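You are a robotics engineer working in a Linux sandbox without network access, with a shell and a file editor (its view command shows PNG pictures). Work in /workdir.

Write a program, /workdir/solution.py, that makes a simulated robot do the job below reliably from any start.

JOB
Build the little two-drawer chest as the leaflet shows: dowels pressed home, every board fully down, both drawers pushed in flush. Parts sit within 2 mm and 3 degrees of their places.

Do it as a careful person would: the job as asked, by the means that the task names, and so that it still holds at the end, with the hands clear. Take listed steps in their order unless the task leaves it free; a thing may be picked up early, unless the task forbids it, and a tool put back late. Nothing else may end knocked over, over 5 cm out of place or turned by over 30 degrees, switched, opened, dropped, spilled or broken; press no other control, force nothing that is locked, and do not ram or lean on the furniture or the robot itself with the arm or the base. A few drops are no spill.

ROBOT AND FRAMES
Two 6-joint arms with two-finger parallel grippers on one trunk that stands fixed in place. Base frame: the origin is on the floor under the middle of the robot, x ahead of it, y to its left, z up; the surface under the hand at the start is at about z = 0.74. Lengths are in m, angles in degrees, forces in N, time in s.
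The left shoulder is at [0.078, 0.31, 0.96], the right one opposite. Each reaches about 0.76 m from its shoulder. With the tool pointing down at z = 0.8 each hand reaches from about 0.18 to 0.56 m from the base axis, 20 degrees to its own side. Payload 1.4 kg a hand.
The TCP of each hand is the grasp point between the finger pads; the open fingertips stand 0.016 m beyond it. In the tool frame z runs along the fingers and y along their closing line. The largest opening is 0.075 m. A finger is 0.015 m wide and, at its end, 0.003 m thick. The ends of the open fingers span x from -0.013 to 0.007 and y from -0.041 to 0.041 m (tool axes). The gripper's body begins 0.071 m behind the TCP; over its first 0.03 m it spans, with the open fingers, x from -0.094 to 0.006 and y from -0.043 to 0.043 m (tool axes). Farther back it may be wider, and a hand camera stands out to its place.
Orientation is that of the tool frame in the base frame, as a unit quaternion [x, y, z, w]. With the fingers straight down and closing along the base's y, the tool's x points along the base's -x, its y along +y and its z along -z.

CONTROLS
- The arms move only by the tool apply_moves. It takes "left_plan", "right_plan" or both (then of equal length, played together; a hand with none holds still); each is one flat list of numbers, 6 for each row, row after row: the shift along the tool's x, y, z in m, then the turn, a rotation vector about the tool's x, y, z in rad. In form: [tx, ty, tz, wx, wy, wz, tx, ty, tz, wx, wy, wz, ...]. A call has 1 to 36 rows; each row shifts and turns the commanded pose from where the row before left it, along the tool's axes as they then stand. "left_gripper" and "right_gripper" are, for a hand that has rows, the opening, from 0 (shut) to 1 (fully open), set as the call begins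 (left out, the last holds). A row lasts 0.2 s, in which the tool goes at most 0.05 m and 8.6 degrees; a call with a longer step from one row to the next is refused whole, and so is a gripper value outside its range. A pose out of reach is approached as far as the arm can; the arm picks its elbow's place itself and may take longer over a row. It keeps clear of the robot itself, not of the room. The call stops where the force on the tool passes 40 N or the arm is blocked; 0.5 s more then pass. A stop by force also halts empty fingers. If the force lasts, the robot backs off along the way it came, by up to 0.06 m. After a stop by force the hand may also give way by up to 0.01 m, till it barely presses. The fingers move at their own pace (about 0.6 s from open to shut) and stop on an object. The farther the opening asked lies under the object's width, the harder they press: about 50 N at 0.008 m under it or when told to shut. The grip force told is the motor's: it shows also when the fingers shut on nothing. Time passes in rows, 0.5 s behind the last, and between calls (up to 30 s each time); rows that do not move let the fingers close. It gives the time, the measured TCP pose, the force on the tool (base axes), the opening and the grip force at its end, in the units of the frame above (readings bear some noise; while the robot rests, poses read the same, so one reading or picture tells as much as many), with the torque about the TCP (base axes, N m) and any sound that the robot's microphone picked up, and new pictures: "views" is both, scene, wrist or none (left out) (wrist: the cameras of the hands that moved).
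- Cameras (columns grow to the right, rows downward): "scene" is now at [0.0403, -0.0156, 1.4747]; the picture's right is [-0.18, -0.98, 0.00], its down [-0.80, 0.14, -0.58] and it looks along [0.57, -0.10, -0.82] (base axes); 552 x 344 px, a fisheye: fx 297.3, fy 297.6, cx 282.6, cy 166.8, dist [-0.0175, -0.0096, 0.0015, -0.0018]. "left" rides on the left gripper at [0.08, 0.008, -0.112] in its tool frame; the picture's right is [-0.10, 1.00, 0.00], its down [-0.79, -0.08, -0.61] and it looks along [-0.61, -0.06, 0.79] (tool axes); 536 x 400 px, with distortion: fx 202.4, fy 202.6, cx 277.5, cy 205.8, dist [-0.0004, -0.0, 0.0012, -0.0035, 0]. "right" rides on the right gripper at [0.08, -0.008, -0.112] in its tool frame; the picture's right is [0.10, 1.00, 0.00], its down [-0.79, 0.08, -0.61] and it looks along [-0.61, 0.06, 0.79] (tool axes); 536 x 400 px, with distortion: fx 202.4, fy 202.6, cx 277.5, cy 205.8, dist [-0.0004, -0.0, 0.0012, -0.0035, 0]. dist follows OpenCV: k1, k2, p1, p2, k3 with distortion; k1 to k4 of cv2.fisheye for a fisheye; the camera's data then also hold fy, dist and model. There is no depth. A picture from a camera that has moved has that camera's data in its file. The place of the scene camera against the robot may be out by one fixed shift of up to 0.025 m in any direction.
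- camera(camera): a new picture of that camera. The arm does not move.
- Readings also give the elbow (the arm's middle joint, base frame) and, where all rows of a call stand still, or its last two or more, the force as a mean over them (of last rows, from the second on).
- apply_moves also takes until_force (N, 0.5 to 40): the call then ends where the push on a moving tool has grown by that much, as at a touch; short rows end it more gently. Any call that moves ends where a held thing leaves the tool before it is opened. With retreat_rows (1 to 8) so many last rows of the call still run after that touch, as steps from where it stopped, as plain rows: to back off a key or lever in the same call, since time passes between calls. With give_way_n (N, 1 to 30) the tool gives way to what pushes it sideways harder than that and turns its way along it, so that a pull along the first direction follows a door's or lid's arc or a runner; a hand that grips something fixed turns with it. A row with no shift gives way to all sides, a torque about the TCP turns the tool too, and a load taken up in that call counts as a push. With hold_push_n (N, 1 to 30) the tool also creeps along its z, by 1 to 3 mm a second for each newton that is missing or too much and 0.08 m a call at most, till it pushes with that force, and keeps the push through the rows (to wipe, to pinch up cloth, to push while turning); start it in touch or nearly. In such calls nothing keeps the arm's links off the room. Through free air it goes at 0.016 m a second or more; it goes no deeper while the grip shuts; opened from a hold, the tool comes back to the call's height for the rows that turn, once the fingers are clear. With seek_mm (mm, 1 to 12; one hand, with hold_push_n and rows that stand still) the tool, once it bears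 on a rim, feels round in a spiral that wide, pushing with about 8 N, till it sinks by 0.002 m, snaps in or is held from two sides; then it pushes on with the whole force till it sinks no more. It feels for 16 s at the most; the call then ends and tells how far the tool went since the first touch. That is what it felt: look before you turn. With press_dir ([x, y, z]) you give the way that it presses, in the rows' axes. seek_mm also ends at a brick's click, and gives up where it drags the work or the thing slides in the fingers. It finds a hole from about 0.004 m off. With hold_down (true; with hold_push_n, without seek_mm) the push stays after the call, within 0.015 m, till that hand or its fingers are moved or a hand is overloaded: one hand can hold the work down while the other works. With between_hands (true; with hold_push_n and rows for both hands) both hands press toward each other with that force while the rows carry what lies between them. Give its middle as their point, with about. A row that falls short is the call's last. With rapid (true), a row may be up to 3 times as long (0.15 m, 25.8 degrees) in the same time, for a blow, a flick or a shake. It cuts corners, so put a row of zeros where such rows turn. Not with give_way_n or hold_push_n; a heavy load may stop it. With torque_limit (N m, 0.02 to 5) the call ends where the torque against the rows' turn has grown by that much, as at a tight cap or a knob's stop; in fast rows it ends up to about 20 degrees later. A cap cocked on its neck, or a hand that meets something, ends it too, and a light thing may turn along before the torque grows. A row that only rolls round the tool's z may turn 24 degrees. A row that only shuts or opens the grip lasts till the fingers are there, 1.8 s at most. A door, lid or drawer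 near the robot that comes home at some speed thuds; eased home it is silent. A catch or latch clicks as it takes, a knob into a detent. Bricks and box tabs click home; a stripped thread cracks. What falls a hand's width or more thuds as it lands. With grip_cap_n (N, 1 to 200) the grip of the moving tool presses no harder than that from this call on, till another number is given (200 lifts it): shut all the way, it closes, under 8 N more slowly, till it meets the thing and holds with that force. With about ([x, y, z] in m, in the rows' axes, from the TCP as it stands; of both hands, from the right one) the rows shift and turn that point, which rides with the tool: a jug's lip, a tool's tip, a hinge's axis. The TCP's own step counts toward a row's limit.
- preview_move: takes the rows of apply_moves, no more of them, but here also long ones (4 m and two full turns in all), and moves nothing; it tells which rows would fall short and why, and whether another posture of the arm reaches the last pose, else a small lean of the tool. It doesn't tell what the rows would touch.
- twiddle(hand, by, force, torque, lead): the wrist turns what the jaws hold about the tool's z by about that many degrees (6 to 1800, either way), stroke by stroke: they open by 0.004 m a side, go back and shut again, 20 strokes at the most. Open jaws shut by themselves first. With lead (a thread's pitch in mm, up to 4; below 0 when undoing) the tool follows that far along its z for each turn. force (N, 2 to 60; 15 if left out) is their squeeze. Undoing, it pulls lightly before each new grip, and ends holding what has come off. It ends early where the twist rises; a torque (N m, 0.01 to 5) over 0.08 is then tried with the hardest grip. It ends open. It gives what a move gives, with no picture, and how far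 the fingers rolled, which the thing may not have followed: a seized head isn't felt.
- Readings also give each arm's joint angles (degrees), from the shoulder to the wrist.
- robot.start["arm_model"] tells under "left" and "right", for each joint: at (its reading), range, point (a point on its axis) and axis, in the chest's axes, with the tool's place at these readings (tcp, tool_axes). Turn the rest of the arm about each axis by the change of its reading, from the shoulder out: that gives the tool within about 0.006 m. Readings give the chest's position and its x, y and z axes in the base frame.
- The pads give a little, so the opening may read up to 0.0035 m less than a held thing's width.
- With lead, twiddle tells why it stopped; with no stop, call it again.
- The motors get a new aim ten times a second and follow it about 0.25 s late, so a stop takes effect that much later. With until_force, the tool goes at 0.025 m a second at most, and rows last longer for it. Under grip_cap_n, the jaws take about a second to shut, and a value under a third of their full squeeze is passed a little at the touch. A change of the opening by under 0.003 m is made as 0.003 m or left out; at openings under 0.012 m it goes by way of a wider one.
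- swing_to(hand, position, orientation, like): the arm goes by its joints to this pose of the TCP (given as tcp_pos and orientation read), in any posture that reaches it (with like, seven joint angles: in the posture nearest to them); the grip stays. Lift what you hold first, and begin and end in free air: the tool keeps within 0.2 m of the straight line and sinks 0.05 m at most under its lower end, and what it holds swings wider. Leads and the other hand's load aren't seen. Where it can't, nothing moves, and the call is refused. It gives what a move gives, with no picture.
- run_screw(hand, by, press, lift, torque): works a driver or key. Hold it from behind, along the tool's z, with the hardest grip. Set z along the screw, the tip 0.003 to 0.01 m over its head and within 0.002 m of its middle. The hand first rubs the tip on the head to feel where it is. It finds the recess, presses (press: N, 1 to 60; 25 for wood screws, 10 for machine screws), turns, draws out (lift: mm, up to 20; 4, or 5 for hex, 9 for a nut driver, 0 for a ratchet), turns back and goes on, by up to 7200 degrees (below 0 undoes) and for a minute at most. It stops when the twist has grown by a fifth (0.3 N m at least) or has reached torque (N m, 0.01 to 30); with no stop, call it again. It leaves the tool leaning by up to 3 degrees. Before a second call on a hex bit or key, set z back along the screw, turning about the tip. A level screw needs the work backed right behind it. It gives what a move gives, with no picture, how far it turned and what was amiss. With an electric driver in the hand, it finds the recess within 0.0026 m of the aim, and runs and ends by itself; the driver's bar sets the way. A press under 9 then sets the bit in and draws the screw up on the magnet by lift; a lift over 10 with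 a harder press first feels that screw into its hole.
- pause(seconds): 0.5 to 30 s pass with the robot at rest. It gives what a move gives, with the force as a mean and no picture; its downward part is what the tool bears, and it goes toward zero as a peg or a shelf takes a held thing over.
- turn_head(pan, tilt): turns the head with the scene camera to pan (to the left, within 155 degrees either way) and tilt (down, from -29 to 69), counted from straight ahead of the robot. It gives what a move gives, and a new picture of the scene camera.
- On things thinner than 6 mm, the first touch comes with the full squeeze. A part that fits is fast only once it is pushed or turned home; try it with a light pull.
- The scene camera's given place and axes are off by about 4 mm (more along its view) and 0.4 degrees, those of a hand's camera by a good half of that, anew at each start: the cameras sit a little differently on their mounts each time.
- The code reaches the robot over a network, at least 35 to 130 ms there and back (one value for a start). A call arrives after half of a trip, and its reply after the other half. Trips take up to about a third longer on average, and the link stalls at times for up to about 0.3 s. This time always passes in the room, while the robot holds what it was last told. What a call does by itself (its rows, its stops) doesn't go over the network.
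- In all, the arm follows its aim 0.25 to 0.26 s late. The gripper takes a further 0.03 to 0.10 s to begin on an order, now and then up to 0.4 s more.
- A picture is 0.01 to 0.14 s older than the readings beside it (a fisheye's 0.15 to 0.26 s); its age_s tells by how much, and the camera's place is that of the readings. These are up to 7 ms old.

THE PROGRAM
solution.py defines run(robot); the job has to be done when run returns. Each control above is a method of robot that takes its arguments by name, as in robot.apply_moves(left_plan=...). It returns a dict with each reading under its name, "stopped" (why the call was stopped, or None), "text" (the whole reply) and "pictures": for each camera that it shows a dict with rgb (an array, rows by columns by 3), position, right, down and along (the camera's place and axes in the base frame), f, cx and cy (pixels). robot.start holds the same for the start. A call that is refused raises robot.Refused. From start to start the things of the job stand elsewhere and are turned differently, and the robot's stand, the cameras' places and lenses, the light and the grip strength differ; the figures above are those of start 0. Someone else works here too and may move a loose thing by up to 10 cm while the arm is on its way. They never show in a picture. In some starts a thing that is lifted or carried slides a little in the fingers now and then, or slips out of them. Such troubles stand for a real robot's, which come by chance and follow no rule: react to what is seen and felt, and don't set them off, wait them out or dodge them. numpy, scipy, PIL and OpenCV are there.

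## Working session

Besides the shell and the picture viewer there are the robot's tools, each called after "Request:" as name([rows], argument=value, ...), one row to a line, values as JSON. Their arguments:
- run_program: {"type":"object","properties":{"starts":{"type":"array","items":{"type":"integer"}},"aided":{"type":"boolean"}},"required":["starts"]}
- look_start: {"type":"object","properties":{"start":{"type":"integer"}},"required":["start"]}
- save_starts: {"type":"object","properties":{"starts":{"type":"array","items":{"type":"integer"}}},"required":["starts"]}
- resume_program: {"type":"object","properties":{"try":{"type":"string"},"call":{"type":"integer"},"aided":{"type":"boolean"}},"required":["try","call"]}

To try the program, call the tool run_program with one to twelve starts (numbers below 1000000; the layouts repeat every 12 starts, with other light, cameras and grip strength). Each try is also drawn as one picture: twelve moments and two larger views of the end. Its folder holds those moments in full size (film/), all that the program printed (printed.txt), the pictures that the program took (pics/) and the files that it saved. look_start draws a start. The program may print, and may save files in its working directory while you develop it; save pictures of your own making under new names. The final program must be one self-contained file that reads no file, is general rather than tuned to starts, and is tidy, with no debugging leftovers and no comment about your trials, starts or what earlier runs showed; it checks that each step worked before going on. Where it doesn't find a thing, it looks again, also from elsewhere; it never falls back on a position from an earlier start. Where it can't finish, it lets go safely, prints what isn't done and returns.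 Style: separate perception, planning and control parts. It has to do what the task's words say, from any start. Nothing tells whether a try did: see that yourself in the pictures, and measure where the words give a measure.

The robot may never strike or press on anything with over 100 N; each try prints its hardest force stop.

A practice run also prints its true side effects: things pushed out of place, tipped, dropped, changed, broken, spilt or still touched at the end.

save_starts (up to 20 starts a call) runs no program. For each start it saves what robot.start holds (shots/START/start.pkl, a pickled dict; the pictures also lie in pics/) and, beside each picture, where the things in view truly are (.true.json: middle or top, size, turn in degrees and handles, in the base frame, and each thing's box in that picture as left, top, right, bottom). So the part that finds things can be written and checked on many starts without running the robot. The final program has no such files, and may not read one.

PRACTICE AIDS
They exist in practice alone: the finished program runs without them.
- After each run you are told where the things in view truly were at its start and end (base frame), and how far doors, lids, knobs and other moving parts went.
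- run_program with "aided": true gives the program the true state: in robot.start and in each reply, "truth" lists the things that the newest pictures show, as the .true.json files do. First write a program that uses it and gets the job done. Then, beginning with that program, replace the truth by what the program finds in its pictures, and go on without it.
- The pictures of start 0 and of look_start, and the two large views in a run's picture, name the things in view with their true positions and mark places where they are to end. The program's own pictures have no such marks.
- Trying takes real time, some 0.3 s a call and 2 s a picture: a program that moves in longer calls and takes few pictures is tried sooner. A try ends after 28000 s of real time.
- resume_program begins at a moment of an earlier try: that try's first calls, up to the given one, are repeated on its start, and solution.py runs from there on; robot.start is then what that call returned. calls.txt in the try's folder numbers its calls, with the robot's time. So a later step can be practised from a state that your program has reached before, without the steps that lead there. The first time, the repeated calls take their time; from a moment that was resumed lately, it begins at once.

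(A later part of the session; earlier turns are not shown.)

```bash
cd /workdir; cat src/d_vision.py
```

```text
# ======================================================================================
# Perception: pictures, outlines of the parts in them, and fits of poses to the outlines
# ======================================================================================

# Usual log brightness and log red/blue ratio of each material; unknown for OTHER.
TINT = np.array([[np.nan, np.nan], [0, 0.05], [-0.8, -0.45], [-0.4, 0.6], [-0.4, 0.3],
                 [-1.6, 0.05], [-1.2, 0.65], [-0.15, 0.0]])
BOX_EDGES = [(axis, a, b) for axis in range(3) for a in (0, 1) for b in (0, 1)]


class Picture:
    """One picture, its lens, and the camera's pose in the board frame."""

    def __init__(self, data, hand=None):
        self.hand = hand
        self.rgb = data['rgb'].astype(np.float32)
        self.size = np.array(self.rgb.shape[1::-1])
        self.focal = np.array([data['f'], data.get('fy', data['f'])])
        self.centre = np.array([data['cx'], data['cy']])
        self.dist = np.r_[data.get('dist', ()), np.zeros(5)][:5]
        self.fisheye = data.get('model') == 'fisheye'
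        u, _, v = np.linalg.svd(np.array([data['right'], data['down'], data['along']]).T)
        self.given = pose(data['position'], u @ v)
        self.pose = self.given
        self.cov = self.solids = self.free = self.outline = self.counts = None
        self.blockers, self.sound = [], False

    def bend(self, xy):
        r2 = np.sum(xy * xy, axis=-1, keepdims=True)
        if self.fisheye:
            r = np.sqrt(r2) + 1e-12
            angle = np.arctan(r)
            return xy * angle * np.polyval(np.r_[self.dist[3::-1], 1], angle ** 2) / r
        k1, k2, p1, p2, k3 = self.dist
        p = np.array([p2, p1])
        return xy * (1 + r2 * (k1 + r2 * (k2 + r2 * k3)) + 2 * (xy @ p)[..., None]) + p * r2

    def project(self, points):
        """Pixels and depths of points of the board frame."""
        local = (points - self.pose[:3, 3]) @ self.pose[:3, :3]
        depth = local[..., 2]
        xy = np.clip(local[..., :2] / np.maximum(depth, 1e-4)[..., None], -8, 8)
        return self.bend(xy) * self.focal + self.centre, depth

    def rays(self, pixels):
        """Directions through pixels, scaled to unit depth."""
        bent = (np.asarray(pixels, float) - self.centre) / self.focal
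        if self.fisheye:
            r = np.linalg.norm(bent, axis=-1, keepdims=True) + 1e-12
            angle = r
            for _ in range(4):
                angle = r / np.polyval(np.r_[self.dist[3::-1], 1], angle ** 2)
            xy = bent * np.tan(np.minimum(angle, 1.5)) / r
        else:
            xy = bent
            for _ in range(3):
                xy = xy + bent - self.bend(xy)
        return np.concatenate([xy, np.ones_like(xy[..., :1])], axis=-1) @ self.pose[:3, :3].T

    def on_level(self, pixels, z):
        rays = self.rays(pixels)
        return self.pose[:3, 3] + rays * ((z - self.pose[2, 3]) / rays[..., 2:])

    def inside(self, pixels, margin=2):
        return np.all((pixels > margin) & (pixels < self.size - 1 - margin), axis=-1)

    def sample(self, pixels, image=None):
        image = self.rgb if image is None else image
        flat = pixels.reshape(-1, pixels.shape[-2], 2).astype(np.float32)
        values = cv2.remap(image, flat, None, cv2.INTER_LINEAR, borderMode=cv2.BORDER_REPLICATE)
        return values.reshape(pixels.shape[:-1] + image.shape[2:])


class Solids:
    """The boxes of some parts as they stand, for rays and distances."""

    def __init__(self, parts, bulk=True):
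        rows = [(part, lo, hi, colour) for part in parts for lo, hi, colour in part.boxes + part.bulk * bulk]
        self.parts = [row[0] for row in rows]
        self.axes = np.array([part.pose[:3, :3] for part in self.parts]).reshape(-1, 3, 3)
        self.middle = np.array([apply(part.pose, (lo + hi) / 2) for part, lo, hi, _ in rows]).reshape(-1, 3)
        self.half = np.array([(hi - lo) / 2 for _, lo, hi, _ in rows]).reshape(-1, 3)
        self.colour = np.array([row[3] for row in rows] + [OTHER])

    def cast(self, origin, rays):
        """For each ray the depth of the first hit, the box (-1 for none) and its face."""
        shape = rays.shape[:-1]
        rays = rays.reshape(-1, 3).astype(np.float32)
        start = np.einsum('bji,bj->bi', self.axes, origin - self.middle)
        enters, leave = [], np.inf
        for axis in range(3):
            slope = 1 / (rays @ self.axes[:, :, axis].T.astype(np.float32) + np.float32(1e-9))
            middle = -start[:, axis].astype(np.float32) * slope
            reach = self.half[:, axis].astype(np.float32) * np.abs(slope)
            enters.append(middle - reach)
            leave = np.minimum(leave, middle + reach)
        enter = np.maximum(np.maximum(enters[0], enters[1]), enters[2])
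        enter[(enter > leave) | (enter < 0.02)] = np.inf
        box = enter.argmin(axis=1)
        row = np.arange(len(box))
        depth = enter[row, box]
        face = np.argmax([e[row, box] for e in enters], axis=0)
        none = np.isinf(depth)
        return depth.reshape(shape), np.where(none, -1, box).reshape(shape), np.where(none, 0, face).reshape(shape)

    def distance(self, points, far=0.04, steep=1.0):
        """Signed distance of each point from the nearest box, up to a limit; heights count steep times."""
        flat = points.reshape(-1, 3).astype(np.float32)
        order = np.argsort(flat[:, 1])
        x, y, z = ordered = np.ascontiguousarray(flat[order].T)
        least = np.full(len(flat), far, np.float32)
        reach = np.einsum('bij,bj->bi', np.abs(self.axes), self.half) + far
        low, high = self.middle - reach, self.middle + reach
        for b in np.flatnonzero(np.all((high > ordered.min(axis=1)) & (low < ordered.max(axis=1)), axis=1)):
            i, j = np.searchsorted(y, np.float32([low[b, 1], high[b, 1]]))
            near = i + np.flatnonzero((z[i:j] < high[b, 2]) & (x[i:j] > low[b, 0]) & (x[i:j] < high[b, 0]))
            beyond = np.abs(self.axes[b].T @ (ordered[:, near] - self.middle[b][:, None])) - self.half[b][:, None]
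            beyond[np.abs(self.axes[b, 2]).argmax()] *= steep
            outside = np.sqrt(np.square(np.maximum(beyond, 0)).sum(axis=0))
            least[near] = np.minimum(least[near], outside + np.minimum(beyond.max(axis=0), 0))
        result = np.empty_like(least)
        result[order] = least
        return result.reshape(points.shape[:-1])


def box_pieces(picture, part):
    """Short pieces (from, to) of the box edges of a part that face the camera."""
    eye = apply(inverse(part.pose), picture.pose[:3, 3])
    lines = []
    for lo, hi, _ in part.boxes:
        ends = (lo, hi)
        facing = (eye < lo, eye > hi)
        for axis, a, b in BOX_EDGES:
            i, j = (axis + 1) % 3, (axis + 2) % 3
            if facing[a][i] or facing[b][j]:
                line = np.array([lo, hi])
                line[:, i], line[:, j] = ends[a][i], ends[b][j]
                lines.append(line)
    if not lines:
        return np.zeros((0, 2, 3))
    lines = apply(part.pose, np.array(lines))
    share = np.linspace(0, 1, 41)
    pixels, depth = picture.project(lines[:, :1] + share[:, None] * (lines[:, 1:] - lines[:, :1]))
    seen = picture.inside(pixels, -10) & (depth > 0.02)
    lengths = np.linalg.norm(np.diff(pixels, axis=1), axis=2) * (seen[:, 1:] & seen[:, :-1])
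    pieces = [np.zeros((0, 2, 3))]
    for line, run in zip(lines, np.c_[np.zeros(len(lines)), np.cumsum(lengths, axis=1)]):
        if run[-1] > 7:
            cuts = np.interp(np.linspace(1.5, run[-1] - 1.5, int(run[-1] / 16) + 2), run, share)
            points = line[0] + cuts[:, None] * (line[1] - line[0])
            pieces.append(np.stack([points[:-1], points[1:]], axis=1))
    return np.concatenate(pieces)


def round_pieces(picture, points):
    """Short pieces of the outline of a convex round piece, with its inside on their left."""
    pixels, depth = picture.project(points)
    if depth.min() < 0.02 or not picture.inside(pixels).any():
        return np.zeros((0, 2, 3))
    hull = cv2.convexHull(pixels.astype(np.float32), clockwise=True, returnPoints=False)[:, 0]
    hull = np.r_[hull, hull[0]]
    run = np.r_[0, np.cumsum(np.linalg.norm(np.diff(pixels[hull], axis=0), axis=1))]
    if run[-1] < 11:
        return np.zeros((0, 2, 3))
    middles = np.linspace(0, run[-1], max(6, int(run[-1] / 4)), endpoint=False)
    at = (middles[:, None] + [-0.8, 0.8]) % run[-1]
    return np.stack([np.interp(at, run, points[hull, axis]) for axis in range(3)], axis=-1)


class Outline:
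    """The pieces of outline that a picture should show of some parts."""

    def __init__(self, picture, parts, solids):
        pieces, owner, colour = [np.zeros((0, 2, 3))], [], []
        for index, part in enumerate(parts):
            if part.edges:
                groups = [(round_pieces(picture, apply(part.pose, points)), c) for points, c in part.rounds]
                for found, c in groups + [(box_pieces(picture, part), -1)]:
                    pieces.append(found)
                    owner += [index] * len(found)
                    colour += [c] * len(found)
        pieces, owner, colour = np.concatenate(pieces), np.array(owner, int), np.array(colour, int)
        pixels, depth = picture.project(pieces)
        along = unit(pixels[:, 1] - pixels[:, 0] + 1e-9)
        normal = np.c_[-along[:, 1], along[:, 0]]
        across = pixels[:, :, None] + np.array([-2.6, -0.8, 0.8, 2.6])[:, None] * normal[:, None, None]
        hit, box, face = solids.cast(picture.pose[:3, 3], picture.rays(across))
        label, seen = box * 3 + face, solids.colour[box]
        is_round = colour >= 0
        hidden = hit < (depth * 0.96 - 0.002)[:, :, None]
        grazing = picture.focal[0] * 0.06
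        near = np.abs(hit - depth[:, :, None]) < depth[:, :, None] / grazing
        index_of = {id(part): index for index, part in enumerate(parts)}
        own = np.array([index_of.get(id(part), -1) for part in solids.parts] + [-1])[box] == owner[:, None, None]
        step = (label[:, :, 1] != label[:, :, 2]) & np.any((own & near)[:, :, 1:3], axis=2)
        flush = (face[:, :, 1] == face[:, :, 2]) & (seen[:, :, 1] == seen[:, :, 2]) & np.all(near[:, :, 1:3], axis=2)
        step &= ~(flush & np.all(own[:, :, 1:3], axis=2))
        contrast = seen[:, :, 1] != seen[:, :, 2]
        alone = (label[:, :, 0] == label[:, :, 1]) & (label[:, :, 2] == label[:, :, 3])
        plain = (seen[:, :, 0] == seen[:, :, 1]) & (seen[:, :, 2] == seen[:, :, 3])
        good_box = np.all(step & (alone | (contrast & plain)), axis=1) & np.all(seen[:, 0] == seen[:, 1], axis=1)
        covered = hit < (depth - 0.0006 - depth / picture.focal[0])[:, :, None]
        sunk = np.any(covered[:, :, 1], axis=1) & (colour != BLACK)
        good_round = ~sunk & ~np.any(hidden[:, :, :2] | (hidden & ~own)[:, :, 2:], axis=(1, 2))
        keep = np.where(is_round, good_round, good_box) & np.all(picture.inside(pixels, 4), axis=1)
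        sides = np.c_[np.where(is_round, colour, seen[:, 0, 1]), seen[:, 0, 2]]

        self.picture, self.owner, self.sides = picture, owner[keep], sides[keep]
        self.pixels, self.normal, self.points = pixels[keep], normal[keep], pieces[keep].mean(axis=1)
        self.noise = np.where(is_round, 0.5, np.where(np.all(alone & contrast, axis=1), 0.3, 0.55))[keep]
        moved = picture.project(self.points[:, None] + np.vstack([np.zeros(3), 1e-4 * np.eye(3)]))[0]
        self.slope = np.einsum('nij,nj->ni', moved[:, 1:] - moved[:, :1], self.normal) / 1e-4
        self.trust = np.zeros(len(self.owner))

    def search(self, reach):
        """The four likeliest edges across each piece: their offsets in pixels and their weights."""
        if len(self.owner) == 0:
            return np.zeros((0, 4)), np.zeros((0, 4))
        steps = np.arange(-reach - 2, reach + 2.1, 0.5)
        share = np.linspace(0, 1, 7)[:, None]
        line = self.pixels[:, :1] + share * (self.pixels[:, 1:] - self.pixels[:, :1])
        profile = self.picture.sample(line[:, :, None] + steps[:, None] * self.normal[:, None, None]).mean(axis=1)
        change = profile[:, 3:] + profile[:, 2:-1] - profile[:, 1:-2] - profile[:, :-3]
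        strength = np.sqrt(np.square(change).mean(axis=2)) / 2
        before, middle, after = strength[:, :-2], strength[:, 1:-1], strength[:, 2:]
        fine = 0.25 * (after - before) / np.maximum(2 * middle - before - after, 1e-3)
        offsets = (steps[2:-3] + 0.25) + np.clip(fine, -0.25, 0.25)
        logs = np.log(profile + 12)
        jump = logs[:, :-5] - logs[:, 5:]
        light, tint = jump.mean(axis=2), jump[..., 0] - jump[..., 2]
        expected = TINT[self.sides[:, 0]] - TINT[self.sides[:, 1]]
        misfit = np.square((light - expected[:, :1]) / 0.6) + np.square((tint - 0.8 * expected[:, 1:]) / 0.28)
        match = np.where(np.isnan(misfit), 0.4, 0.04 + np.exp(-0.5 * np.nan_to_num(misfit)))
        weights = np.where((middle >= before) & (middle > after), match * middle ** 2 / (middle ** 2 + 36), 0)
        best = np.argsort(-weights * (1 - 0.3 * np.abs(offsets) / reach), axis=1)[:, :4]
        return np.take_along_axis(offsets, best, 1), np.take_along_axis(weights, best, 1)

    def jacobian(self, T):
        """Pixels that each piece moves for a step of a frame T that carries it."""
        return np.c_[self.slope @ T[:3, :3], np.cross(self.points - T[:3, 3], self.slope) @ T[:3, :3]]


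def agreement(offsets, weights, moved, width):
    """Weight of each found edge when the pieces have moved so far."""
    return weights * np.exp(-0.5 * np.square((offsets - moved[..., None]) / width))


def solve_offsets(J, offsets, weights, noise, mean, cov, widths, starts):
    """The robust step that lays the pieces on their edges, and its information matrix."""
    prior = np.linalg.inv(cov)
    trials = [np.zeros(len(mean))]
    if starts:
        draws = np.random.default_rng(0).standard_normal((starts, len(mean))) @ np.linalg.cholesky(cov).T + mean
        scores = agreement(offsets, weights, draws @ J.T, widths[0]).max(axis=2).sum(axis=1)
        trials += list(draws[np.argsort(-scores)[:5]])
    best = None
    rows = np.arange(len(J))
    for step in trials:
        for width in widths:
            for _ in range(2):
                support = agreement(offsets, weights, J @ step, width)
                choice = support.argmax(axis=1)
                trust = support[rows, choice] / (support.sum(axis=1) + 0.12)
                scale = trust / (noise ** 2 + max(width - 0.7, 0) ** 2)
                information = J.T @ (J * scale[:, None])
                step = np.linalg.solve(information + prior, J.T @ (scale * offsets[rows, choice]) + prior @ mean)
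        score = 3 * trust.sum() - 0.5 * (step - mean) @ prior @ (step - mean)
        if best is None or score > best[0]:
            best = score, step, information, trust
    return best[1:]


def fit(pictures, parts, free=(), blockers=()):
    """Adjusts the pictures' cameras and the free parts to the edges; all need a covariance.

    A held part rides on the camera of its hand, another on its base.  Returns for each part
    the number of pieces of outline that were looked for and the number found.
    """
    blocks = list(pictures) + list(free)
    cameras = {picture.hand: picture for picture in pictures}
    carrier = {id(part): cameras.get(part.hand) if part.hand else part.base for part in list(parts) + list(blockers)}
    size = 6 * len(blocks)
    cov = np.zeros((size, size))
    for i, block in enumerate(blocks):
        cov[6 * i:6 * i + 6, 6 * i:6 * i + 6] = block.cov
    total = np.zeros(size)
    reach = None
    for _ in range(4):
        solids = Solids(list(parts) + list(blockers), bulk=False)
        outlines = [Outline(picture, parts, solids) for picture in pictures]
        J = np.zeros((sum(len(o.owner) for o in outlines), size))
        first = 0
        for outline in outlines:
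            rows = slice(first, first + len(outline.owner))
            first = rows.stop
            for i, block in enumerate(blocks):
                rides = np.array([part is block or carrier[id(part)] is block for part in parts], float)
                sign = rides[outline.owner] - (block is outline.picture)
                J[rows, 6 * i:6 * i + 6] = sign[:, None] * outline.jacobian(block.pose)
        owner = np.concatenate([o.owner for o in outlines])
        if len(J) == 0:
            trust, information = np.zeros(0), 0
            break
        if reach is None:
            doubts = np.sqrt(np.sum(J @ cov * J, axis=1))
            doubt = max(np.percentile(doubts[owner == i], 80) for i in np.unique(owner))
            reach = int(np.clip(2.5 * doubt + 2, 4, 36))
        offsets, weights = map(np.concatenate, zip(*(outline.search(reach) for outline in outlines)))
        noise = np.concatenate([outline.noise for outline in outlines])
        widths = np.geomspace(np.clip(reach / 4, 1.2, 4), 0.7, 3 if reach <= 4 else 5)
        starts = 0 if reach <= 5 else min(25 * reach, 600)
        step, information, trust = solve_offsets(J, offsets, weights, noise, -total, cov, widths, starts)
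        total += step
        for i, block in enumerate(blocks):
            before, block.pose = block.pose, block.pose @ step_pose(step[6 * i:6 * i + 6])
            for part in list(parts) + list(blockers):
                if carrier[id(part)] is block:
                    part.pose = block.pose @ inverse(before) @ part.pose
        moved = np.abs(J @ step).max()
        if moved < 0.7 and reach <= 6:
            break
        reach = 4 if moved < 8 else 6
    after = np.linalg.inv(information + np.linalg.inv(cov))
    for i, block in enumerate(blocks):
        block.cov = after[6 * i:6 * i + 6, 6 * i:6 * i + 6]
    first = 0
    for outline in outlines:
        outline.trust = trust[first:first + len(outline.owner)]
        outline.picture.outline = outline
        first += len(outline.owner)
    return {part: (int(np.sum(owner == i)), int(np.sum(trust[owner == i] > 0.4))) for i, part in enumerate(parts)}


def refine(pictures, parts, free, blockers):
    """Fits, but keeps only what the edges bear out.  Returns the parts that were found."""
    before = {part: (part.pose, part.cov) for part in free}
    for part in free:
        part.stir(0.1)
    counts = fit(pictures, parts, free, blockers)
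    seen = [part for part, (looked, found) in counts.items() if found >= max(6, 0.5 * looked)]
    for picture in pictures:
        found = (picture.outline.trust > 0.4) & np.array([part in seen for part in parts])[picture.outline.owner]
        picture.sound, picture.counts = found.sum() >= max(6, 0.36 * len(found)), counts
    for part in free:
        if part not in seen:
            part.pose, part.cov = before[part]
    return seen


def seek(pictures, part, others):
    """A clearly better pose, somewhat further afield, for a part whose outline was hardly found; or None."""
    looked, found = pictures[0].counts[part]
    if part.boxes and looked >= 14 and found < 0.68 * looked:
        for size in (3,) if part.base else (3, 9):
            twin = part.at(part.pose)
            twin.stir(size)
            wanted, got = fit(list(map(copy.copy, pictures)), [twin], [twin], list(map(copy.copy, others)))[twin]
            if got > max(0.58 * wanted, 1.15 * found + 4):
                return twin.pose
    return None


def observe(pictures, parts, blockers):
    """Refines the cameras and all parts but the first; does so anew if one of them has strayed."""
    before = [(thing, thing.pose, thing.cov) for thing in pictures + parts + blockers]
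    seen = refine(pictures, parts, parts[1:], blockers)
    places = {part: seek(pictures, part, [rest for rest in parts if rest is not part] + blockers) for part in parts[1:]}
    strays = {part: place for part, place in places.items() if place is not None}
    if strays:
        for thing, place, cov in before:
            thing.pose, thing.cov = strays.get(thing, place), cov
        for part in strays:
            part.stir(1)
        seen = refine(pictures, parts, parts[1:], blockers)
    for part, (looked, found) in pictures[0].counts.items():
        missing = looked >= 25 and found < 0.3 * looked and all(picture.sound for picture in pictures)
        part.lost = bool(part.boxes) and part not in seen and (part.lost or missing)
    return seen


def foresee(picture, part, base, blockers):
    """How uncertain the corners of a part would be against a base, going by one picture that is yet to be taken."""
    outline = Outline(picture, [part, base], Solids([part, base, *blockers], bulk=False))
    noise = np.hypot(outline.noise, 0.3 * MM * np.linalg.norm(outline.slope, axis=1))
    J = outline.jacobian(part.pose) / (noise * np.where(outline.sides[:, 0] == outline.sides[:, 1], 2, 1))[:, None]
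    prior = np.linalg.inv(part.play + spread(1.5, 1.5, 1.5, 0.5, 0.5, 0.5) * (1 if part.hand else 0.2))
    cov = sum(np.linalg.inv(J[outline.owner == i].T @ J[outline.owner == i] + prior) for i in (0, 1))
    levers = np.array([np.c_[np.eye(3), np.cross(np.eye(3), corner).T] for corner in part.shell(1.0)])
    return np.sqrt(np.einsum('nij,jk,nik->n', levers, cov, levers).mean())
```

```bash
cd /workdir; cat src/e_calibration.py src/f_search.py src/g_grips.py
```

```text
class Calibration:
    """Learns from the pictures where the hands truly are for given joint readings.

    A Kalman filter holds the board's pose in the base frame and, for each arm, a shift and a
    tilt of its base, joint offsets, sag, play, the camera's seat and a slowly changing rest.
    """

    BOARD = 4
    ARM = 35
    REST = np.r_[[0.15 * DEG] * 6, [0.4 * MM] * 3]
    PRIOR = np.r_[[12 * MM] * 3, [0.4 * DEG] * 2, np.array([1, 2, 2, 3, 2.5, 3.5]) * DEG, [0.7 * DEG] * 3,
                  [0.06 * DEG] * 6, [1.5 * MM] * 3, [0.2 * DEG] * 3, REST]
    PLAY = np.array([-0.03, -0.09, 0, -0.05, -0.1, -0.13]) * DEG
    NOISE = spread(0.15, 0.15, 0.15, 0.05, 0.05, 0.05)

    def __init__(self, seats):
        self.seat = seats
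        self.fingers = {hand: inverse(seats[hand]) for hand in HANDS}
        self.state = np.zeros(self.BOARD + 2 * self.ARM)
        self.cov = np.diag(np.square(np.r_[np.zeros(self.BOARD), self.PRIOR, self.PRIOR]))

    def span(self, hand):
        first = self.BOARD + self.ARM * HANDS.index(hand)
        return slice(first, first + self.ARM)

    def board(self, state=None):
        """The board's pose in the base frame."""
        state = self.state if state is None else state
        return pose(state[:3], rot_z(state[3]))

    def set_board(self, T, shift, turn):
        self.state[:self.BOARD] = *T[:3, 3], heading(T)
        self.doubt_board(shift, turn, lift=shift / 2)

    def doubt_board(self, shift, turn, lift=0.0):
        self.cov[:self.BOARD, :self.BOARD] += np.diag(np.square([shift, shift, lift, turn]))

    def terms(self, hand, state):
        """Board frame from the arm's own frame, and the camera's seat on the tool."""
        a = state[self.span(hand)]
        base = pose(SHOULDER[hand] + a[:3] + a[32:], rot_about([a[3], a[4], 0])) @ pose(-SHOULDER[hand])
        return inverse(self.board(state)) @ base, self.seat[hand] @ step_pose(a[20:26])

    def offsets(self, hand, q, sense, state):
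        a = state[self.span(hand)]
        upper, fore, tool = np.sin([q[..., 1], q[..., 1] + q[..., 2] - FOREARM_BEND, q[..., 1:4].sum(axis=-1)])
        sag = np.stack([0 * upper, a[11] * (upper + fore), a[12] * fore, a[13] * tool, 0 * upper, 0 * upper], axis=-1)
        return a[5:11] + sag + (self.PLAY + a[14:20]) * sense + a[26:32]

    def camera(self, hand, q, sense, state=None):
        state = self.state if state is None else state
        frame, seat = self.terms(hand, state)
        true = q + self.offsets(hand, q, sense, state)
        return frame @ (forward(true, hand) if true.ndim == 1 else np.array([forward(t, hand) for t in true])) @ seat

    def tool(self, hand, q, sense=0.0):
        """True pose of the fingers in the board frame, at one or many sets of readings."""
        return self.camera(hand, q, sense) @ self.fingers[hand]

    def joints(self, hand, tools, sense=0.0):
        """The readings at which the fingers are at one or many poses of the board frame."""
        frame, seat = self.terms(hand, self.state)
        true = backward(inverse(frame) @ tools @ inverse(seat @ self.fingers[hand]), hand)
        return true - self.offsets(hand, true - self.state[self.span(hand)][5:11], sense, self.state)

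    def travelled(self, hand, angle):
        """The unexplained rest of the error fades and is renewed as the joints travel."""
        rest = np.arange(len(self.state))[self.span(hand)][26:]
        keep = np.exp(-0.04 - angle / (25 * DEG))
        self.state[rest] *= keep
        self.cov[rest] *= keep
        self.cov[:, rest] *= keep
        self.cov[rest, rest] += (1 - keep ** 2) * self.REST ** 2

    def expect(self, hand, q, sense):
        """The camera's pose, its covariance, and how it depends on the state."""
        T = self.camera(hand, q, sense)
        H = np.zeros((6, len(self.state)))
        back = inverse(T)
        for i in np.r_[:self.BOARD, self.span(hand)]:
            state = self.state.copy()
            state[i] += 1e-6
            D = back @ self.camera(hand, q, sense, state)
            H[:, i] = np.array([D[0, 3], D[1, 3], D[2, 3], D[2, 1], D[0, 2], D[1, 0]]) / 1e-6
        return T, H @ self.cov @ H.T + self.NOISE, H

    def learn(self, hand, q, sense, picture):
        """Takes in a camera pose that was fitted with the expected one as its prior."""
        T, S, H = self.expect(hand, q, sense)
        gain = self.cov @ H.T @ np.linalg.inv(S)
        self.state += gain @ step_between(T, picture.pose)
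        self.state += gain @ step_between(self.camera(hand, q, sense), picture.pose) * (np.trace(S[3:, 3:]) > DEG ** 2)
        values, vectors = np.linalg.eigh(S - picture.cov)
        self.cov -= gain @ (vectors * np.maximum(values, 0)) @ vectors.T @ gain.T
        self.cov = (self.cov + self.cov.T) / 2


def log_colours(picture):
    """Log colours of a picture, with its white taken as zero."""
    rgb = cv2.GaussianBlur(picture.rgb, (0, 0), 0.7)
    light = rgb.mean(axis=2)
    bright = (light > np.percentile(light, 85)) & (rgb.max(axis=2) < 250)
    white = np.median(rgb[bright], axis=0) if bright.sum() > 200 else np.full(3, 240.0)
    return np.log((rgb + 6) / (white + 6)).astype(np.float32)


def find_board(picture, level):
    """The board's rough pose in the base frame, from its blue in a scene picture; or None."""
    r, g, b = cv2.split(log_colours(picture))
    blue = ((b - r > 0.22) & (b - g > 0.04) & (g - r > 0.04) & (b > -2.2)).astype(np.float32)
    white = ((r > -0.3) & (b > -0.3)).astype(np.float32)
    x, y = np.meshgrid(np.arange(-0.2, 0.21, 0.012), np.arange(-0.378, 0.39, 0.012))
    x, y = x.ravel(), y.ravel()
    inside = (np.abs(x) < 0.18) & (np.abs(y) < 0.35)
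    slab = (np.abs(y) < 0.12) & ((np.abs(x - 0.085) < 0.055) | (np.abs(x + 0.1) < 0.055))
    points = np.c_[x, y, np.where(slab, np.where(x > 0, 0.017, 0.04), 0.0)]
    wants_blue = np.where(inside, np.where(slab, -1.0, 1.0), -1.5)

    def score(places):
        turns = np.array([rot_z(a) for a in places[:, 2]])
        world = np.einsum('nij,pj->npi', turns, points) + np.c_[places[:, :2], np.full(len(places), level)][:, None]
        pixels = picture.project(world)[0]
        return picture.sample(pixels, blue) @ wants_blue + 0.5 * picture.sample(pixels, white) @ slab

    places = np.array(list(itertools.product(np.arange(0.3, 0.72, 0.03), np.arange(-0.3, 0.41, 0.03), [-0.15, 0, 0.15])))
    best = places[score(places).argmax()]
    for size in (0.012, 0.006, 0.003):
        steps = np.arange(-2, 3) * size
        places = best + np.array(list(itertools.product(steps, steps, 4 * steps)))
        scores = score(places)
        best = places[scores.argmax()]
    return pose([best[0], best[1], level], rot_z(best[2])) if scores.max() > 0.12 * inside.sum() else None


def ramp(values, low, high):
    return np.clip((values - low) / (high - low), 0, 1)


@functools.lru_cache(4)
def likeness(picture):
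    """How much each pixel looks like wood (first layer) and like a drawer's pink front (second)."""
    r, g, b = cv2.split(log_colours(picture))
    lit = ramp(r, -2.7, -2.2)
    wood = ramp(r - b, 0.15, 0.36) * ramp(g - b, 0.07, 0.2) * lit
    pink = ramp(r - g, 0.09, 0.18) * ramp((r - g) - 1.6 * (g - b), -0.03, 0.06) * ramp(g - b, -0.36, -0.24) * lit
    return np.dstack([wood, pink])


def sight(picture, points):
    """How well a picture shows each point: 0 if hidden or outside, 1 if near and in the open."""
    if picture.free is None:
        grid = np.stack(np.meshgrid(*(np.arange(0, n, 3) for n in picture.size)), axis=-1)
        depth = picture.solids.cast(picture.pose[:3, 3], picture.rays(grid))[0]
        picture.free = cv2.erode(np.minimum(depth, 9).astype(np.float32), np.ones((2, 2)))
    pixels, depth = picture.project(points)
    cells = np.clip(np.nan_to_num(pixels / 3 + 1), 0, np.array(picture.free.shape[::-1]) - 1).astype(int)
    seen = picture.inside(pixels, 6) & (depth > 0.04) & (picture.free[cells[..., 1], cells[..., 0]] > depth - 0.002)
    return pixels, seen * np.minimum(1, picture.focal[0] * 0.0009 / np.maximum(depth, 0.01)) ** 2


def plan_view(picture, points):
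    """The likeness to wood at a grid of points, and how well the picture shows them."""
    pixels, seen = sight(picture, points)
    return picture.sample(pixels, likeness(picture))[..., 0], seen


def stencil(boxes, angle, cell, radius):
    """A mask of rectangles (x0, x1, y0, y1 in millimetres), turned about the middle of the mask."""
    steps = np.arange(-radius, radius + 1) * cell / MM
    x, y = np.meshgrid(steps, steps, indexing='ij')
    u, v = x * np.cos(angle) + y * np.sin(angle), y * np.cos(angle) - x * np.sin(angle)
    soft = cell / MM / 2
    return np.max([ramp(np.minimum(np.minimum(u - x0, x1 - u), np.minimum(v - y0, y1 - v)), -soft, soft)
                   for x0, x1, y0, y1 in boxes], axis=0).astype(np.float32)


def cover(values, known, mask, usual):
    """Mean of the known values under a mask, at each place; the usual value stands for the rest."""
    share = cv2.filter2D((known * (values - usual)).astype(np.float32), -1, mask / mask.sum())
    return usual + share


def peaks(scores, least, apart, count):
    """Places (turn, row, column) of the best scores, each some cells apart from the better ones."""
    best, found = scores.max(axis=0), []
    while len(found) < count and best.max() > least:
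        i, j = np.unravel_index(best.argmax(), best.shape)
        found.append((scores[:, i, j].argmax(), i, j))
        best[max(i - apart, 0):i + apart + 1, max(j - apart, 0):j + apart + 1] = -np.inf
    return found


def field(cell, area):
    """A grid of points over an area (x0, x1, y0, y1) of the board's plane."""
    x, y = np.meshgrid(np.arange(*area[:2], cell), np.arange(*area[2:], cell), indexing='ij')
    return np.stack([x, y, 0 * x], axis=-1)


def resting_places(parts, area, cell):
    """A grid of points where the middle of a lying dowel could be, and which of them are open to one."""
    points = field(cell, area)
    height, closed = np.full(points.shape[:-1], -1.0), np.zeros(points.shape[:-1], bool)
    for part in parts:
        local = apply(inverse(part.pose), points + [0, 0, part.pose[2, 3]])[..., :2]
        for lo, hi, _ in part.boxes + [box for box in part.bulk if box[2] == OTHER]:
            over = np.all((local >= lo[:2]) & (local <= hi[:2]), axis=-1)
            height = np.where(over, np.maximum(height, part.pose[2, 3] + hi[2]), height)
            closed |= over & (part.name == 'drawer')
    points[..., 2] = np.maximum(height, TABLE * MM) + 0.0045
    return points, (height > -0.5) & (height < 0.045) & ~closed


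def drawer_evidence(picture, area):
    """Rays of a picture that reach the board's level in the area, and what their pixels look like."""
    pixels = np.stack(np.meshgrid(*(np.arange(0, n, 2) for n in picture.size)), axis=-1).reshape(-1, 2)
    points = picture.on_level(pixels, 0.002)
    near = np.all((points[:, :2] > np.array(area[0::2]) - [0, 0.1]) & (points[:, :2] < np.array(area[1::2]) + 0.1), axis=1)
    pixels = pixels[near & (sight(picture, points)[1] > 0)]
    return picture.pose[:3, 3], picture.rays(pixels), likeness(picture)[pixels[:, 1], pixels[:, 0]]


def drawer_match(evidence, places):
    """How well a drawer at each place (x, y, turn) explains the wood and pink pixels."""
    eye, rays, like = evidence
    c, s = np.cos(places[:, 2:]), np.sin(places[:, 2:])
    dx, dy = eye[0] - places[:, :1], eye[1] - places[:, 1:2]
    start = [c * dx + s * dy + 0.06, c * dy - s * dx, eye[2]]
    slope = [1 / (v + 1e-9) for v in (c * rays[:, 0] + s * rays[:, 1], c * rays[:, 1] - s * rays[:, 0], rays[:, 2])]

    def meet(*box):
        ends = [[(box[2 * i + j] * MM - start[i]) * slope[i] for j in (0, 1)] for i in range(3)]
        enter = [np.minimum(*pair) for pair in ends]
        first = np.maximum(np.maximum(enter[0], enter[1]), enter[2])
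        last = np.minimum(np.minimum(np.maximum(*ends[0]), np.maximum(*ends[1])), np.maximum(*ends[2]))
        return np.where(first < last, first, np.inf), first > enter[2]

    front, (body, through_wall) = meet(0, 8, -55, 55, 0, 73)[0], meet(8, 119, -50, 50, 0, 63)
    pink = np.isfinite(front) & ~(through_wall & (body < front))
    wood = np.isfinite(body) & ~pink
    return pink @ (2 * like[:, 1] + 0.2 * like[:, 0] - 0.6) + wood @ (like[:, 0] + 0.2 * like[:, 1] - 0.45)


def spot_drawer(picture, area):
    """The pose at which a drawer best explains what the known things do not; or None."""
    eye, rays, like = drawer_evidence(picture, area)
    spots = (eye + rays * (0.04 - eye[2]) / rays[:, 2:])[:, :2]
    middles = field(0.014, area).reshape(-1, 3)[:, :2]
    filled = np.array([like[np.abs(spots - middle).max(axis=1) < 0.04].sum() for middle in middles])
    middles = middles[np.argsort(-filled)[:80]]
    near = np.abs(spots[:, None] - middles).max(axis=2).min(axis=1) < 0.11
    places = np.array([[x, y, a] for x, y in middles for a in np.arange(0, 360, 15) * DEG])
    for size in (0.006, 0.004, 0.002, 0):
        scores = np.concatenate([drawer_match((eye, rays[near], like[near]), batch)
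                                 for batch in np.array_split(places, len(places) // 60 + 1)])
        best = places[np.argsort(-scores)[:8]]
        places = np.repeat(best, 25, axis=0) + np.random.default_rng(0).normal(size=(200, 3)) * [size, size, 14 * size]
        places = np.vstack([best, places])
    return pose([*best[0, :2], 0], rot_z(best[0, 2])) @ pose([-0.06, 0, 0]) if scores.max() > 60 else None


def spot_dowels(picture, parts, area):
    """Poses at which a dowel may stand in the holder or lie on one of the parts or on the table."""
    found = []
    for x, y in HOLDER_HOLES:
        wood, seen = plan_view(picture, np.array([[[x, y, z] for z in (19, 22, 25, 28, 30)]]) * MM)
        if seen.min() > 0.1 and wood.mean() > 0.5:
            found.append(pose((x * MM, y * MM, 0.018)))
    cell, angles = 0.0015, np.arange(0, 180, 12) * DEG
    points, open_ = resting_places(parts, area, cell)
    wood, seen = plan_view(picture, points)
    known = (seen > 0.05) & open_
    ring = [(-13, 13, 8, 11), (-13, 13, -11, -8), (19, 23, -5, 5), (-23, -19, -5, 5)]
    scores = np.array([cover(wood, known, stencil([(-13, 13, -2.5, 2.5)], angle, cell, 16), 0.2)
                       - 0.7 * cover(wood, known, stencil(ring, angle, cell, 16), 0.1) for angle in angles])
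    return found + [pose(points[i, j], rot_z(angles[k]) @ rot_y(np.pi / 2)) for k, i, j in peaks(scores, 0.36, 4, 16)]


def stands_out(picture, dowel):
    """Whether a picture shows wood within the outline of a dowel, and something else all round it."""
    pixels, depth = picture.project(apply(dowel.pose, dowel.rounds[0][0]))
    shape = np.zeros(picture.rgb.shape[:2], np.uint8)
    cv2.fillConvexPoly(shape, cv2.convexHull(np.round(16 * pixels).astype(np.int32)), 1, shift=4)
    away = cv2.distanceTransform(1 - shape, cv2.DIST_L2, 3) * depth.mean() / picture.focal[0]
    wood, shares = likeness(picture)[..., 0], []
    for area, inner in ((shape > 0, True), ((away > 0.002) & (away < 0.0045), False)):
        rows, columns = np.nonzero(area)
        if len(rows) < 12:
            return False
        hit, box, _ = picture.solids.cast(picture.pose[:3, 3], picture.rays(np.c_[columns, rows]))
        telling = hit > depth.mean() - 0.004 if inner else ~np.isin(picture.solids.colour[box], (WOOD, PINK))
        if telling.mean() < 0.4:
            return False
        shares.append(wood[rows, columns][telling].mean())
    return shares[0] > 0.5 and shares[1] < 0.22


def confirm(picture, part, others):
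    """Fits a newly spotted part to one picture, and tells if its outline is there."""
    place, cov = picture.pose, picture.cov
    picture.cov = spread(0.1, 0.1, 0.1, 0.03, 0.03, 0.03)
    seen = refine([picture], [part], [part], others + picture.blockers)
    picture.pose, picture.cov = place, cov
    return bool(seen) and picture.counts[part][1] >= 8


def track_down(picture, part, others, places, doubt, share=0.5):
    """The pose near one of some places at which a picture shows most of a part's outline, well over a share of it; or None."""
    best = 5, None
    for place in places:
        twin = part.at(place)
        twin.doubt(doubt)
        if confirm(picture, twin, others):
            looked, found = picture.counts[twin]
            best = max(best, (found - share * looked, twin.pose), key=lambda option: option[0])
    return best[1]


def spot_fingers(picture, width, at):
    """How far the open fingers stand from their expected pose in the camera's frame; or None."""
    view = copy.copy(picture)
    view.pose, view.cov = np.eye(4), spread(0.01, 0.01, 0.01, 0.001, 0.001, 0.001)
    tips = make_fingertips(width, at)
    tips.cov = spread(2.5, 2, 2.5, 0.2, 0.2, 0.2)
    body = Part('body', HAND_BOXES[:1], at=at, edges=False)
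    return step_between(at, tips.pose) if refine([view], [tips], [tips], [body]) else None


# ======================================================================================
# Planning: ways to hold the parts
# ======================================================================================

TIP_CORNERS = np.array([[FINGER_FRONT, 0, 16], [FINGER[0, 1], 0, 16]]) * MM
TIP_MIDDLE = TIP_CORNERS.mean(axis=0)
FLIP = pose(R=rot_x(np.pi))
DOWEL_END = np.array([0, 0, 0.015])
PAD_DEPTH = 0.0033
NUDGE = 0.025
FINGER_TAPER = 11.3 * DEG
# For each tilt of the hand, the middle and the half length of the pad's stretch that meets a lying dowel.
PAD_CHORD = np.array([(-28, -8, 8), (-15, -2.9, 8.6), (0, -1.7, 7.6), (15, 0.4, 6.3), (30, 3.8, 3.8), (45, 6, 3.3)])


class Grips:
    """Tool poses in some part's frame, with their merits, the hand's opening and the width to be held."""

    def __init__(self, opening, options, width=0.0):
        self.opening, self.options, self.width = opening, options, width
        self.tools = np.reshape([tool for tool, _ in options], (-1, 4, 4))
        self.merits = np.array([merit for _, merit in options])

    def __add__(self, more):
        return Grips(self.opening, self.options + more.options, self.width)

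    def only(self, wanted):
        return Grips(self.opening, list(itertools.compress(self.options, wanted)), self.width)


def tips_at(point, R, x, opening=0.0):
    """The tool pose with this x of the fingertips over a point and their lowest corner level with it."""
    over = R @ [x, 0, TIP]
    lowest = (TIP_CORNERS @ R[2]).min() - abs(R[2, 1]) * (opening / 2 + FINGER[0, 2] * MM)
    return pose(point - np.r_[over[:2], lowest], R)


def axial_grip(lean, overlap):
    """Pose in the tool frame of a dowel that is held by so much of its length, with its z pointing out."""
    R = rot_y(lean)
    pad = TIP_MIDDLE - [0.002, 0, 0.007]
    return pose(pad + R[:, 2] * (((TIP_CORNERS - pad) @ R[:, 2]).max() + DOWEL_END[2] - overlap), R)


def spun(T, count=24):
    """A pose turned about its own z by equal steps."""
    return np.array([T @ pose(R=rot_z(a)) for a in np.linspace(0, 2 * np.pi, count, endpoint=False)])


def stands(dowel):
    return abs(dowel.pose[2, 2]) > 0.8


def standing_grips(point, overlap, leans):
    """Ways to hold a dowel by its upper end while it stands with its middle at a point; the first lean is the best."""
    return Grips(0.02, [(tool, -abs(lean - leans[0]) / 5) for lean in leans
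                        for tool in spun(pose(point) @ FLIP) @ inverse(axial_grip(lean * DEG, overlap))])


def free_end_grips(place):
    """Ways to take a lying dowel that leave one of its ends free."""
    middle, axis = place[:3, 3], place[:3, 2]
    turns = [(way, tilt, tool_axes(np.arctan2(way[1], way[0]), tilt * DEG)) for way in (axis, -axis) for tilt in (0, 8, 16)]
    # A dowel that escapes shoots off by its free end, which should not point at the table's front edge.
    return Grips(0.018, [(tips_at(middle + 0.0045 * way - [0, 0, PAD_DEPTH], R, FINGER_FRONT * MM),
                          -abs(tilt - 5) / 20 - ramp(0.2 * way[0] - middle[0], 0.12, 0.25)) for way, tilt, R in turns])


def plumb(tool, grip, foot):
    """The tool pose near a given one at which the held dowel stands upright with its foot at a point."""
    axis = tool[:3, :3] @ grip[:3, 2]
    turn = np.cross(axis, [0, 0, -1])
    R = rot_about(turn / np.sinc(np.arccos(np.clip(-axis[2], -1, 1)) / np.pi)) @ tool[:3, :3]
    return pose(foot - R @ apply(grip, DOWEL_END), R)


def clamped(grip, lengthwise):
    """A dowel's pose in the tool frame once the shut fingers have drawn it in line, with z toward its free end."""
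    axis = np.array([0.0, 1, 0]) if lengthwise else unit(grip[:3, 2] * [1, 0, 1])
    middle = grip[:3, 3] * [1, 0, 1]
    axis = axis if axis @ (middle - TIP_MIDDLE + [0.002, 0, 0.004]) >= 0 else -axis
    across = np.array([1.0, 0, 0]) if lengthwise else np.array([axis[2], 0, -axis[0]])
    return pose(middle, np.c_[across, np.cross(axis, across), axis])


def squeeze_grip(dowel, settings):
    """Any closing of the fingers on a lying dowel: its tool poses, opening, tolerance and merit.

    The settings are the azimuth, tilt and lean of the hand, the dowel's offsets along and across
    the pads, and the spare opening.
    """
    azimuth, tilt, lean, along, across, spare = settings
    R = rot_z(azimuth) @ rot_x(lean) @ tool_axes(0, tilt)
    axis = np.abs(dowel.pose[:3, 2] @ rot_z(azimuth))
    skew = np.arctan2(axis[1], axis[0])
    opening = 0.008 * axis[0] + 0.029 * axis[1] + spare
    middle, half = (np.interp(tilt / DEG, PAD_CHORD[:, 0], PAD_CHORD[:, i]) * MM for i in (1, 2))
    point = dowel.pose[:3, 3] + rot_z(azimuth) @ [along, across, -PAD_DEPTH]
    tolerance = min(spare / 2 - abs(across) + 0.001, half - abs(along) + 0.001 + 0.008 * axis[0] ** 2)
    shallow = abs(np.sin(lean)) * (opening / 2 + 0.003 + 0.015 * axis[1])
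    # A dowel that lies askew has to swing round between the pads, and shoots off if their stretch is short.
    swing = np.interp(skew / DEG, [0, 25, 50, 58, 74, 81, 90], [0, 0.4, 2, 4, 4, 0.6, 0.2]) * (1 + 1.5 * ramp(tilt / DEG, 25, 42))
    merit = -swing - abs(tilt) - (shallow / 0.0014) ** 2
    return [tips_at(point, R, middle, opening)], opening, tolerance, merit - abs(along) / 0.012


def nudge_stroke(dowel, azimuth, tilt, roll, aside):
    """The poses between which the straight edge of the shut fingers pushes a lying dowel."""
    R = tool_axes(azimuth, tilt, roll)
    way = unit(R[:, 0] * [1, 1, 0])
    start = dowel.pose[:3, 3] - way * (0.01 + 0.012 * abs(dowel.pose[:3, 2] @ way)) + aside * np.cross(UP, way)
    behind = 0.005 * np.sin(tilt) * R[:, 2] * [1, 1, 0]
    tool = tips_at(start + behind - [0, 0, 0.003], R, FINGER_FRONT * MM)
    return np.array([tool, shifted(tool, (NUDGE + 0.006) * way)])


def rake_stroke(dowel, azimuth, tilt, side):
    """The poses between which the shut fingers, laid flat over a lying dowel, drag it back.

    A dowel that lies across the stroke rolls toward the tips, so the stroke ends before it gets there.
    """
    R, outward = tool_axes(azimuth, tilt, side * 90 * DEG), rot_z(azimuth)[:, 0]
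    skew = np.arccos(abs(dowel.pose[:3, 2] @ outward))
    crest = dowel.pose[:3, 3] + 0.0036 * UP + outward * (0.0016 + np.cos(skew) * min(0.013, 0.007 / np.sin(skew + 1e-6)))
    overhang = 0.0058 / np.cos(tilt + FINGER_TAPER)
    flat = [-0.002, -np.sign(R[2, 1]) * (FINGER[0, 2] * MM + FINGER_TAPER * overhang), TIP - overhang]
    tool = pose(crest - R @ flat, R)
    return np.array([tool, shifted(tool, -outward * (1.9 * (overhang - 0.004) + 0.014 * np.cos(skew) ** 4))])


def wall_grips(start, end, depth, width, tilts=(-24, -12, 0, 12, 20, 28, 36), leans=(0,), spacing=12.5):
    """Ways to take a wall from above, between two points of its upper edge, the middle being best; all lengths in millimetres."""
    length = np.linalg.norm(np.subtract(end, start))
    start, end = np.array(start) * MM, np.array(end) * MM
    options = []
    for way, tilt, lean in itertools.product((end - start, start - end), tilts, leans):
        R = rot_z(np.arctan2(way[1], way[0])) @ rot_x(lean * DEG) @ tool_axes(0, tilt * DEG)
        for share in np.linspace(0, 1, 2 * int(length / spacing / 2) + 1):
            point = start + share * (end - start) - [0, 0, depth * MM]
            merit = -abs(tilt - 8) / 20 - abs(lean) / 2 - abs(share - 0.5) * length / 40
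            options.append((pose(point - R @ TIP_MIDDLE, R), merit))
    return Grips((width + 11) * MM, options, width * MM)


def touches(point, way, tilts=(0, 10, 20, 30)):
    """Ways to put the tips of the shut fingers to a point, for pushing along a direction."""
    turns = [tool_axes(azimuth * DEG, tilt * DEG, roll * DEG)
             for azimuth in range(-90, 91, 15) for tilt in tilts for roll in (-90, -45, 0, 45, 90)]
    return Grips(0.0, [(pose(point - R @ TIP_MIDDLE - way * np.abs(R[:, 0] @ way) * 0.006, R), 8 * (R[:, 2] @ way - 1))
                       for R in turns])


def front_touches(point):
    """Ways to lay the broad end of the shut fingers across a point of the chest's front."""
    turns = [(tool_axes(0, tilt * DEG, roll * DEG), tilt) for tilt in (22, 28, 34, 40, 46) for roll in (-90, 90)]
    edges = [TIP_MIDDLE + [0, np.sign(R[0, 1]) * FINGER[0, 2] * MM, 0] for R, _ in turns]
    return Grips(0.0, [(pose(point - R @ edge, R), -abs(tilt - 30) / 20) for (R, tilt), edge in zip(turns, edges)])


UPRIGHT_GRIPS = wall_grips((-31, 0, 75), (19, 0, 75), 20, 15)
BACK_GRIPS = wall_grips((-100, 0, 73), (100, 0, 73), 18, 3, tilts=(-12, 0, 12, 20, 28, 34, 40))
TOP_GRIPS = wall_grips((61.5, -60, 40), (61.5, 60, 40), 20, 12)
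FRONT_GRIPS = wall_grips((4, -25, 73), (4, 25, 73), 18, 8)
DRAWER_GRIPS = (FRONT_GRIPS + wall_grips((116.2, -25, 63), (116.2, 25, 63), 18, 5)
                + wall_grips((35, -52.6, 63), (85, -52.6, 63), 18, 5) + wall_grips((35, 52.6, 63), (85, 52.6, 63), 18, 5))
KNOB_GRIPS = wall_grips((-18, 0, 47), (-17, 0, 47), 11, 17, tilts=(28, 36, 44, 52))
# What each hand can take hold of to slide the work board: the dowel holder, and the pairs of clips.
HANDLES = {'right': [wall_grips((-105, HOLDER_Y, 11.3), (105, HOLDER_Y, 11.3), 8, 30, tilts=(0, 10, 20, 30), leans=(0, -7, 7))],
           'left': [wall_grips((side * x - 5, y, 16), (side * x + 5, y, 16), 7, 2 * half + 12,
                               tilts=(0, 6, 12, 16, 20, 24), spacing=5)
                    for y, x, half in RACKS for side in (-1, 1)]}
```

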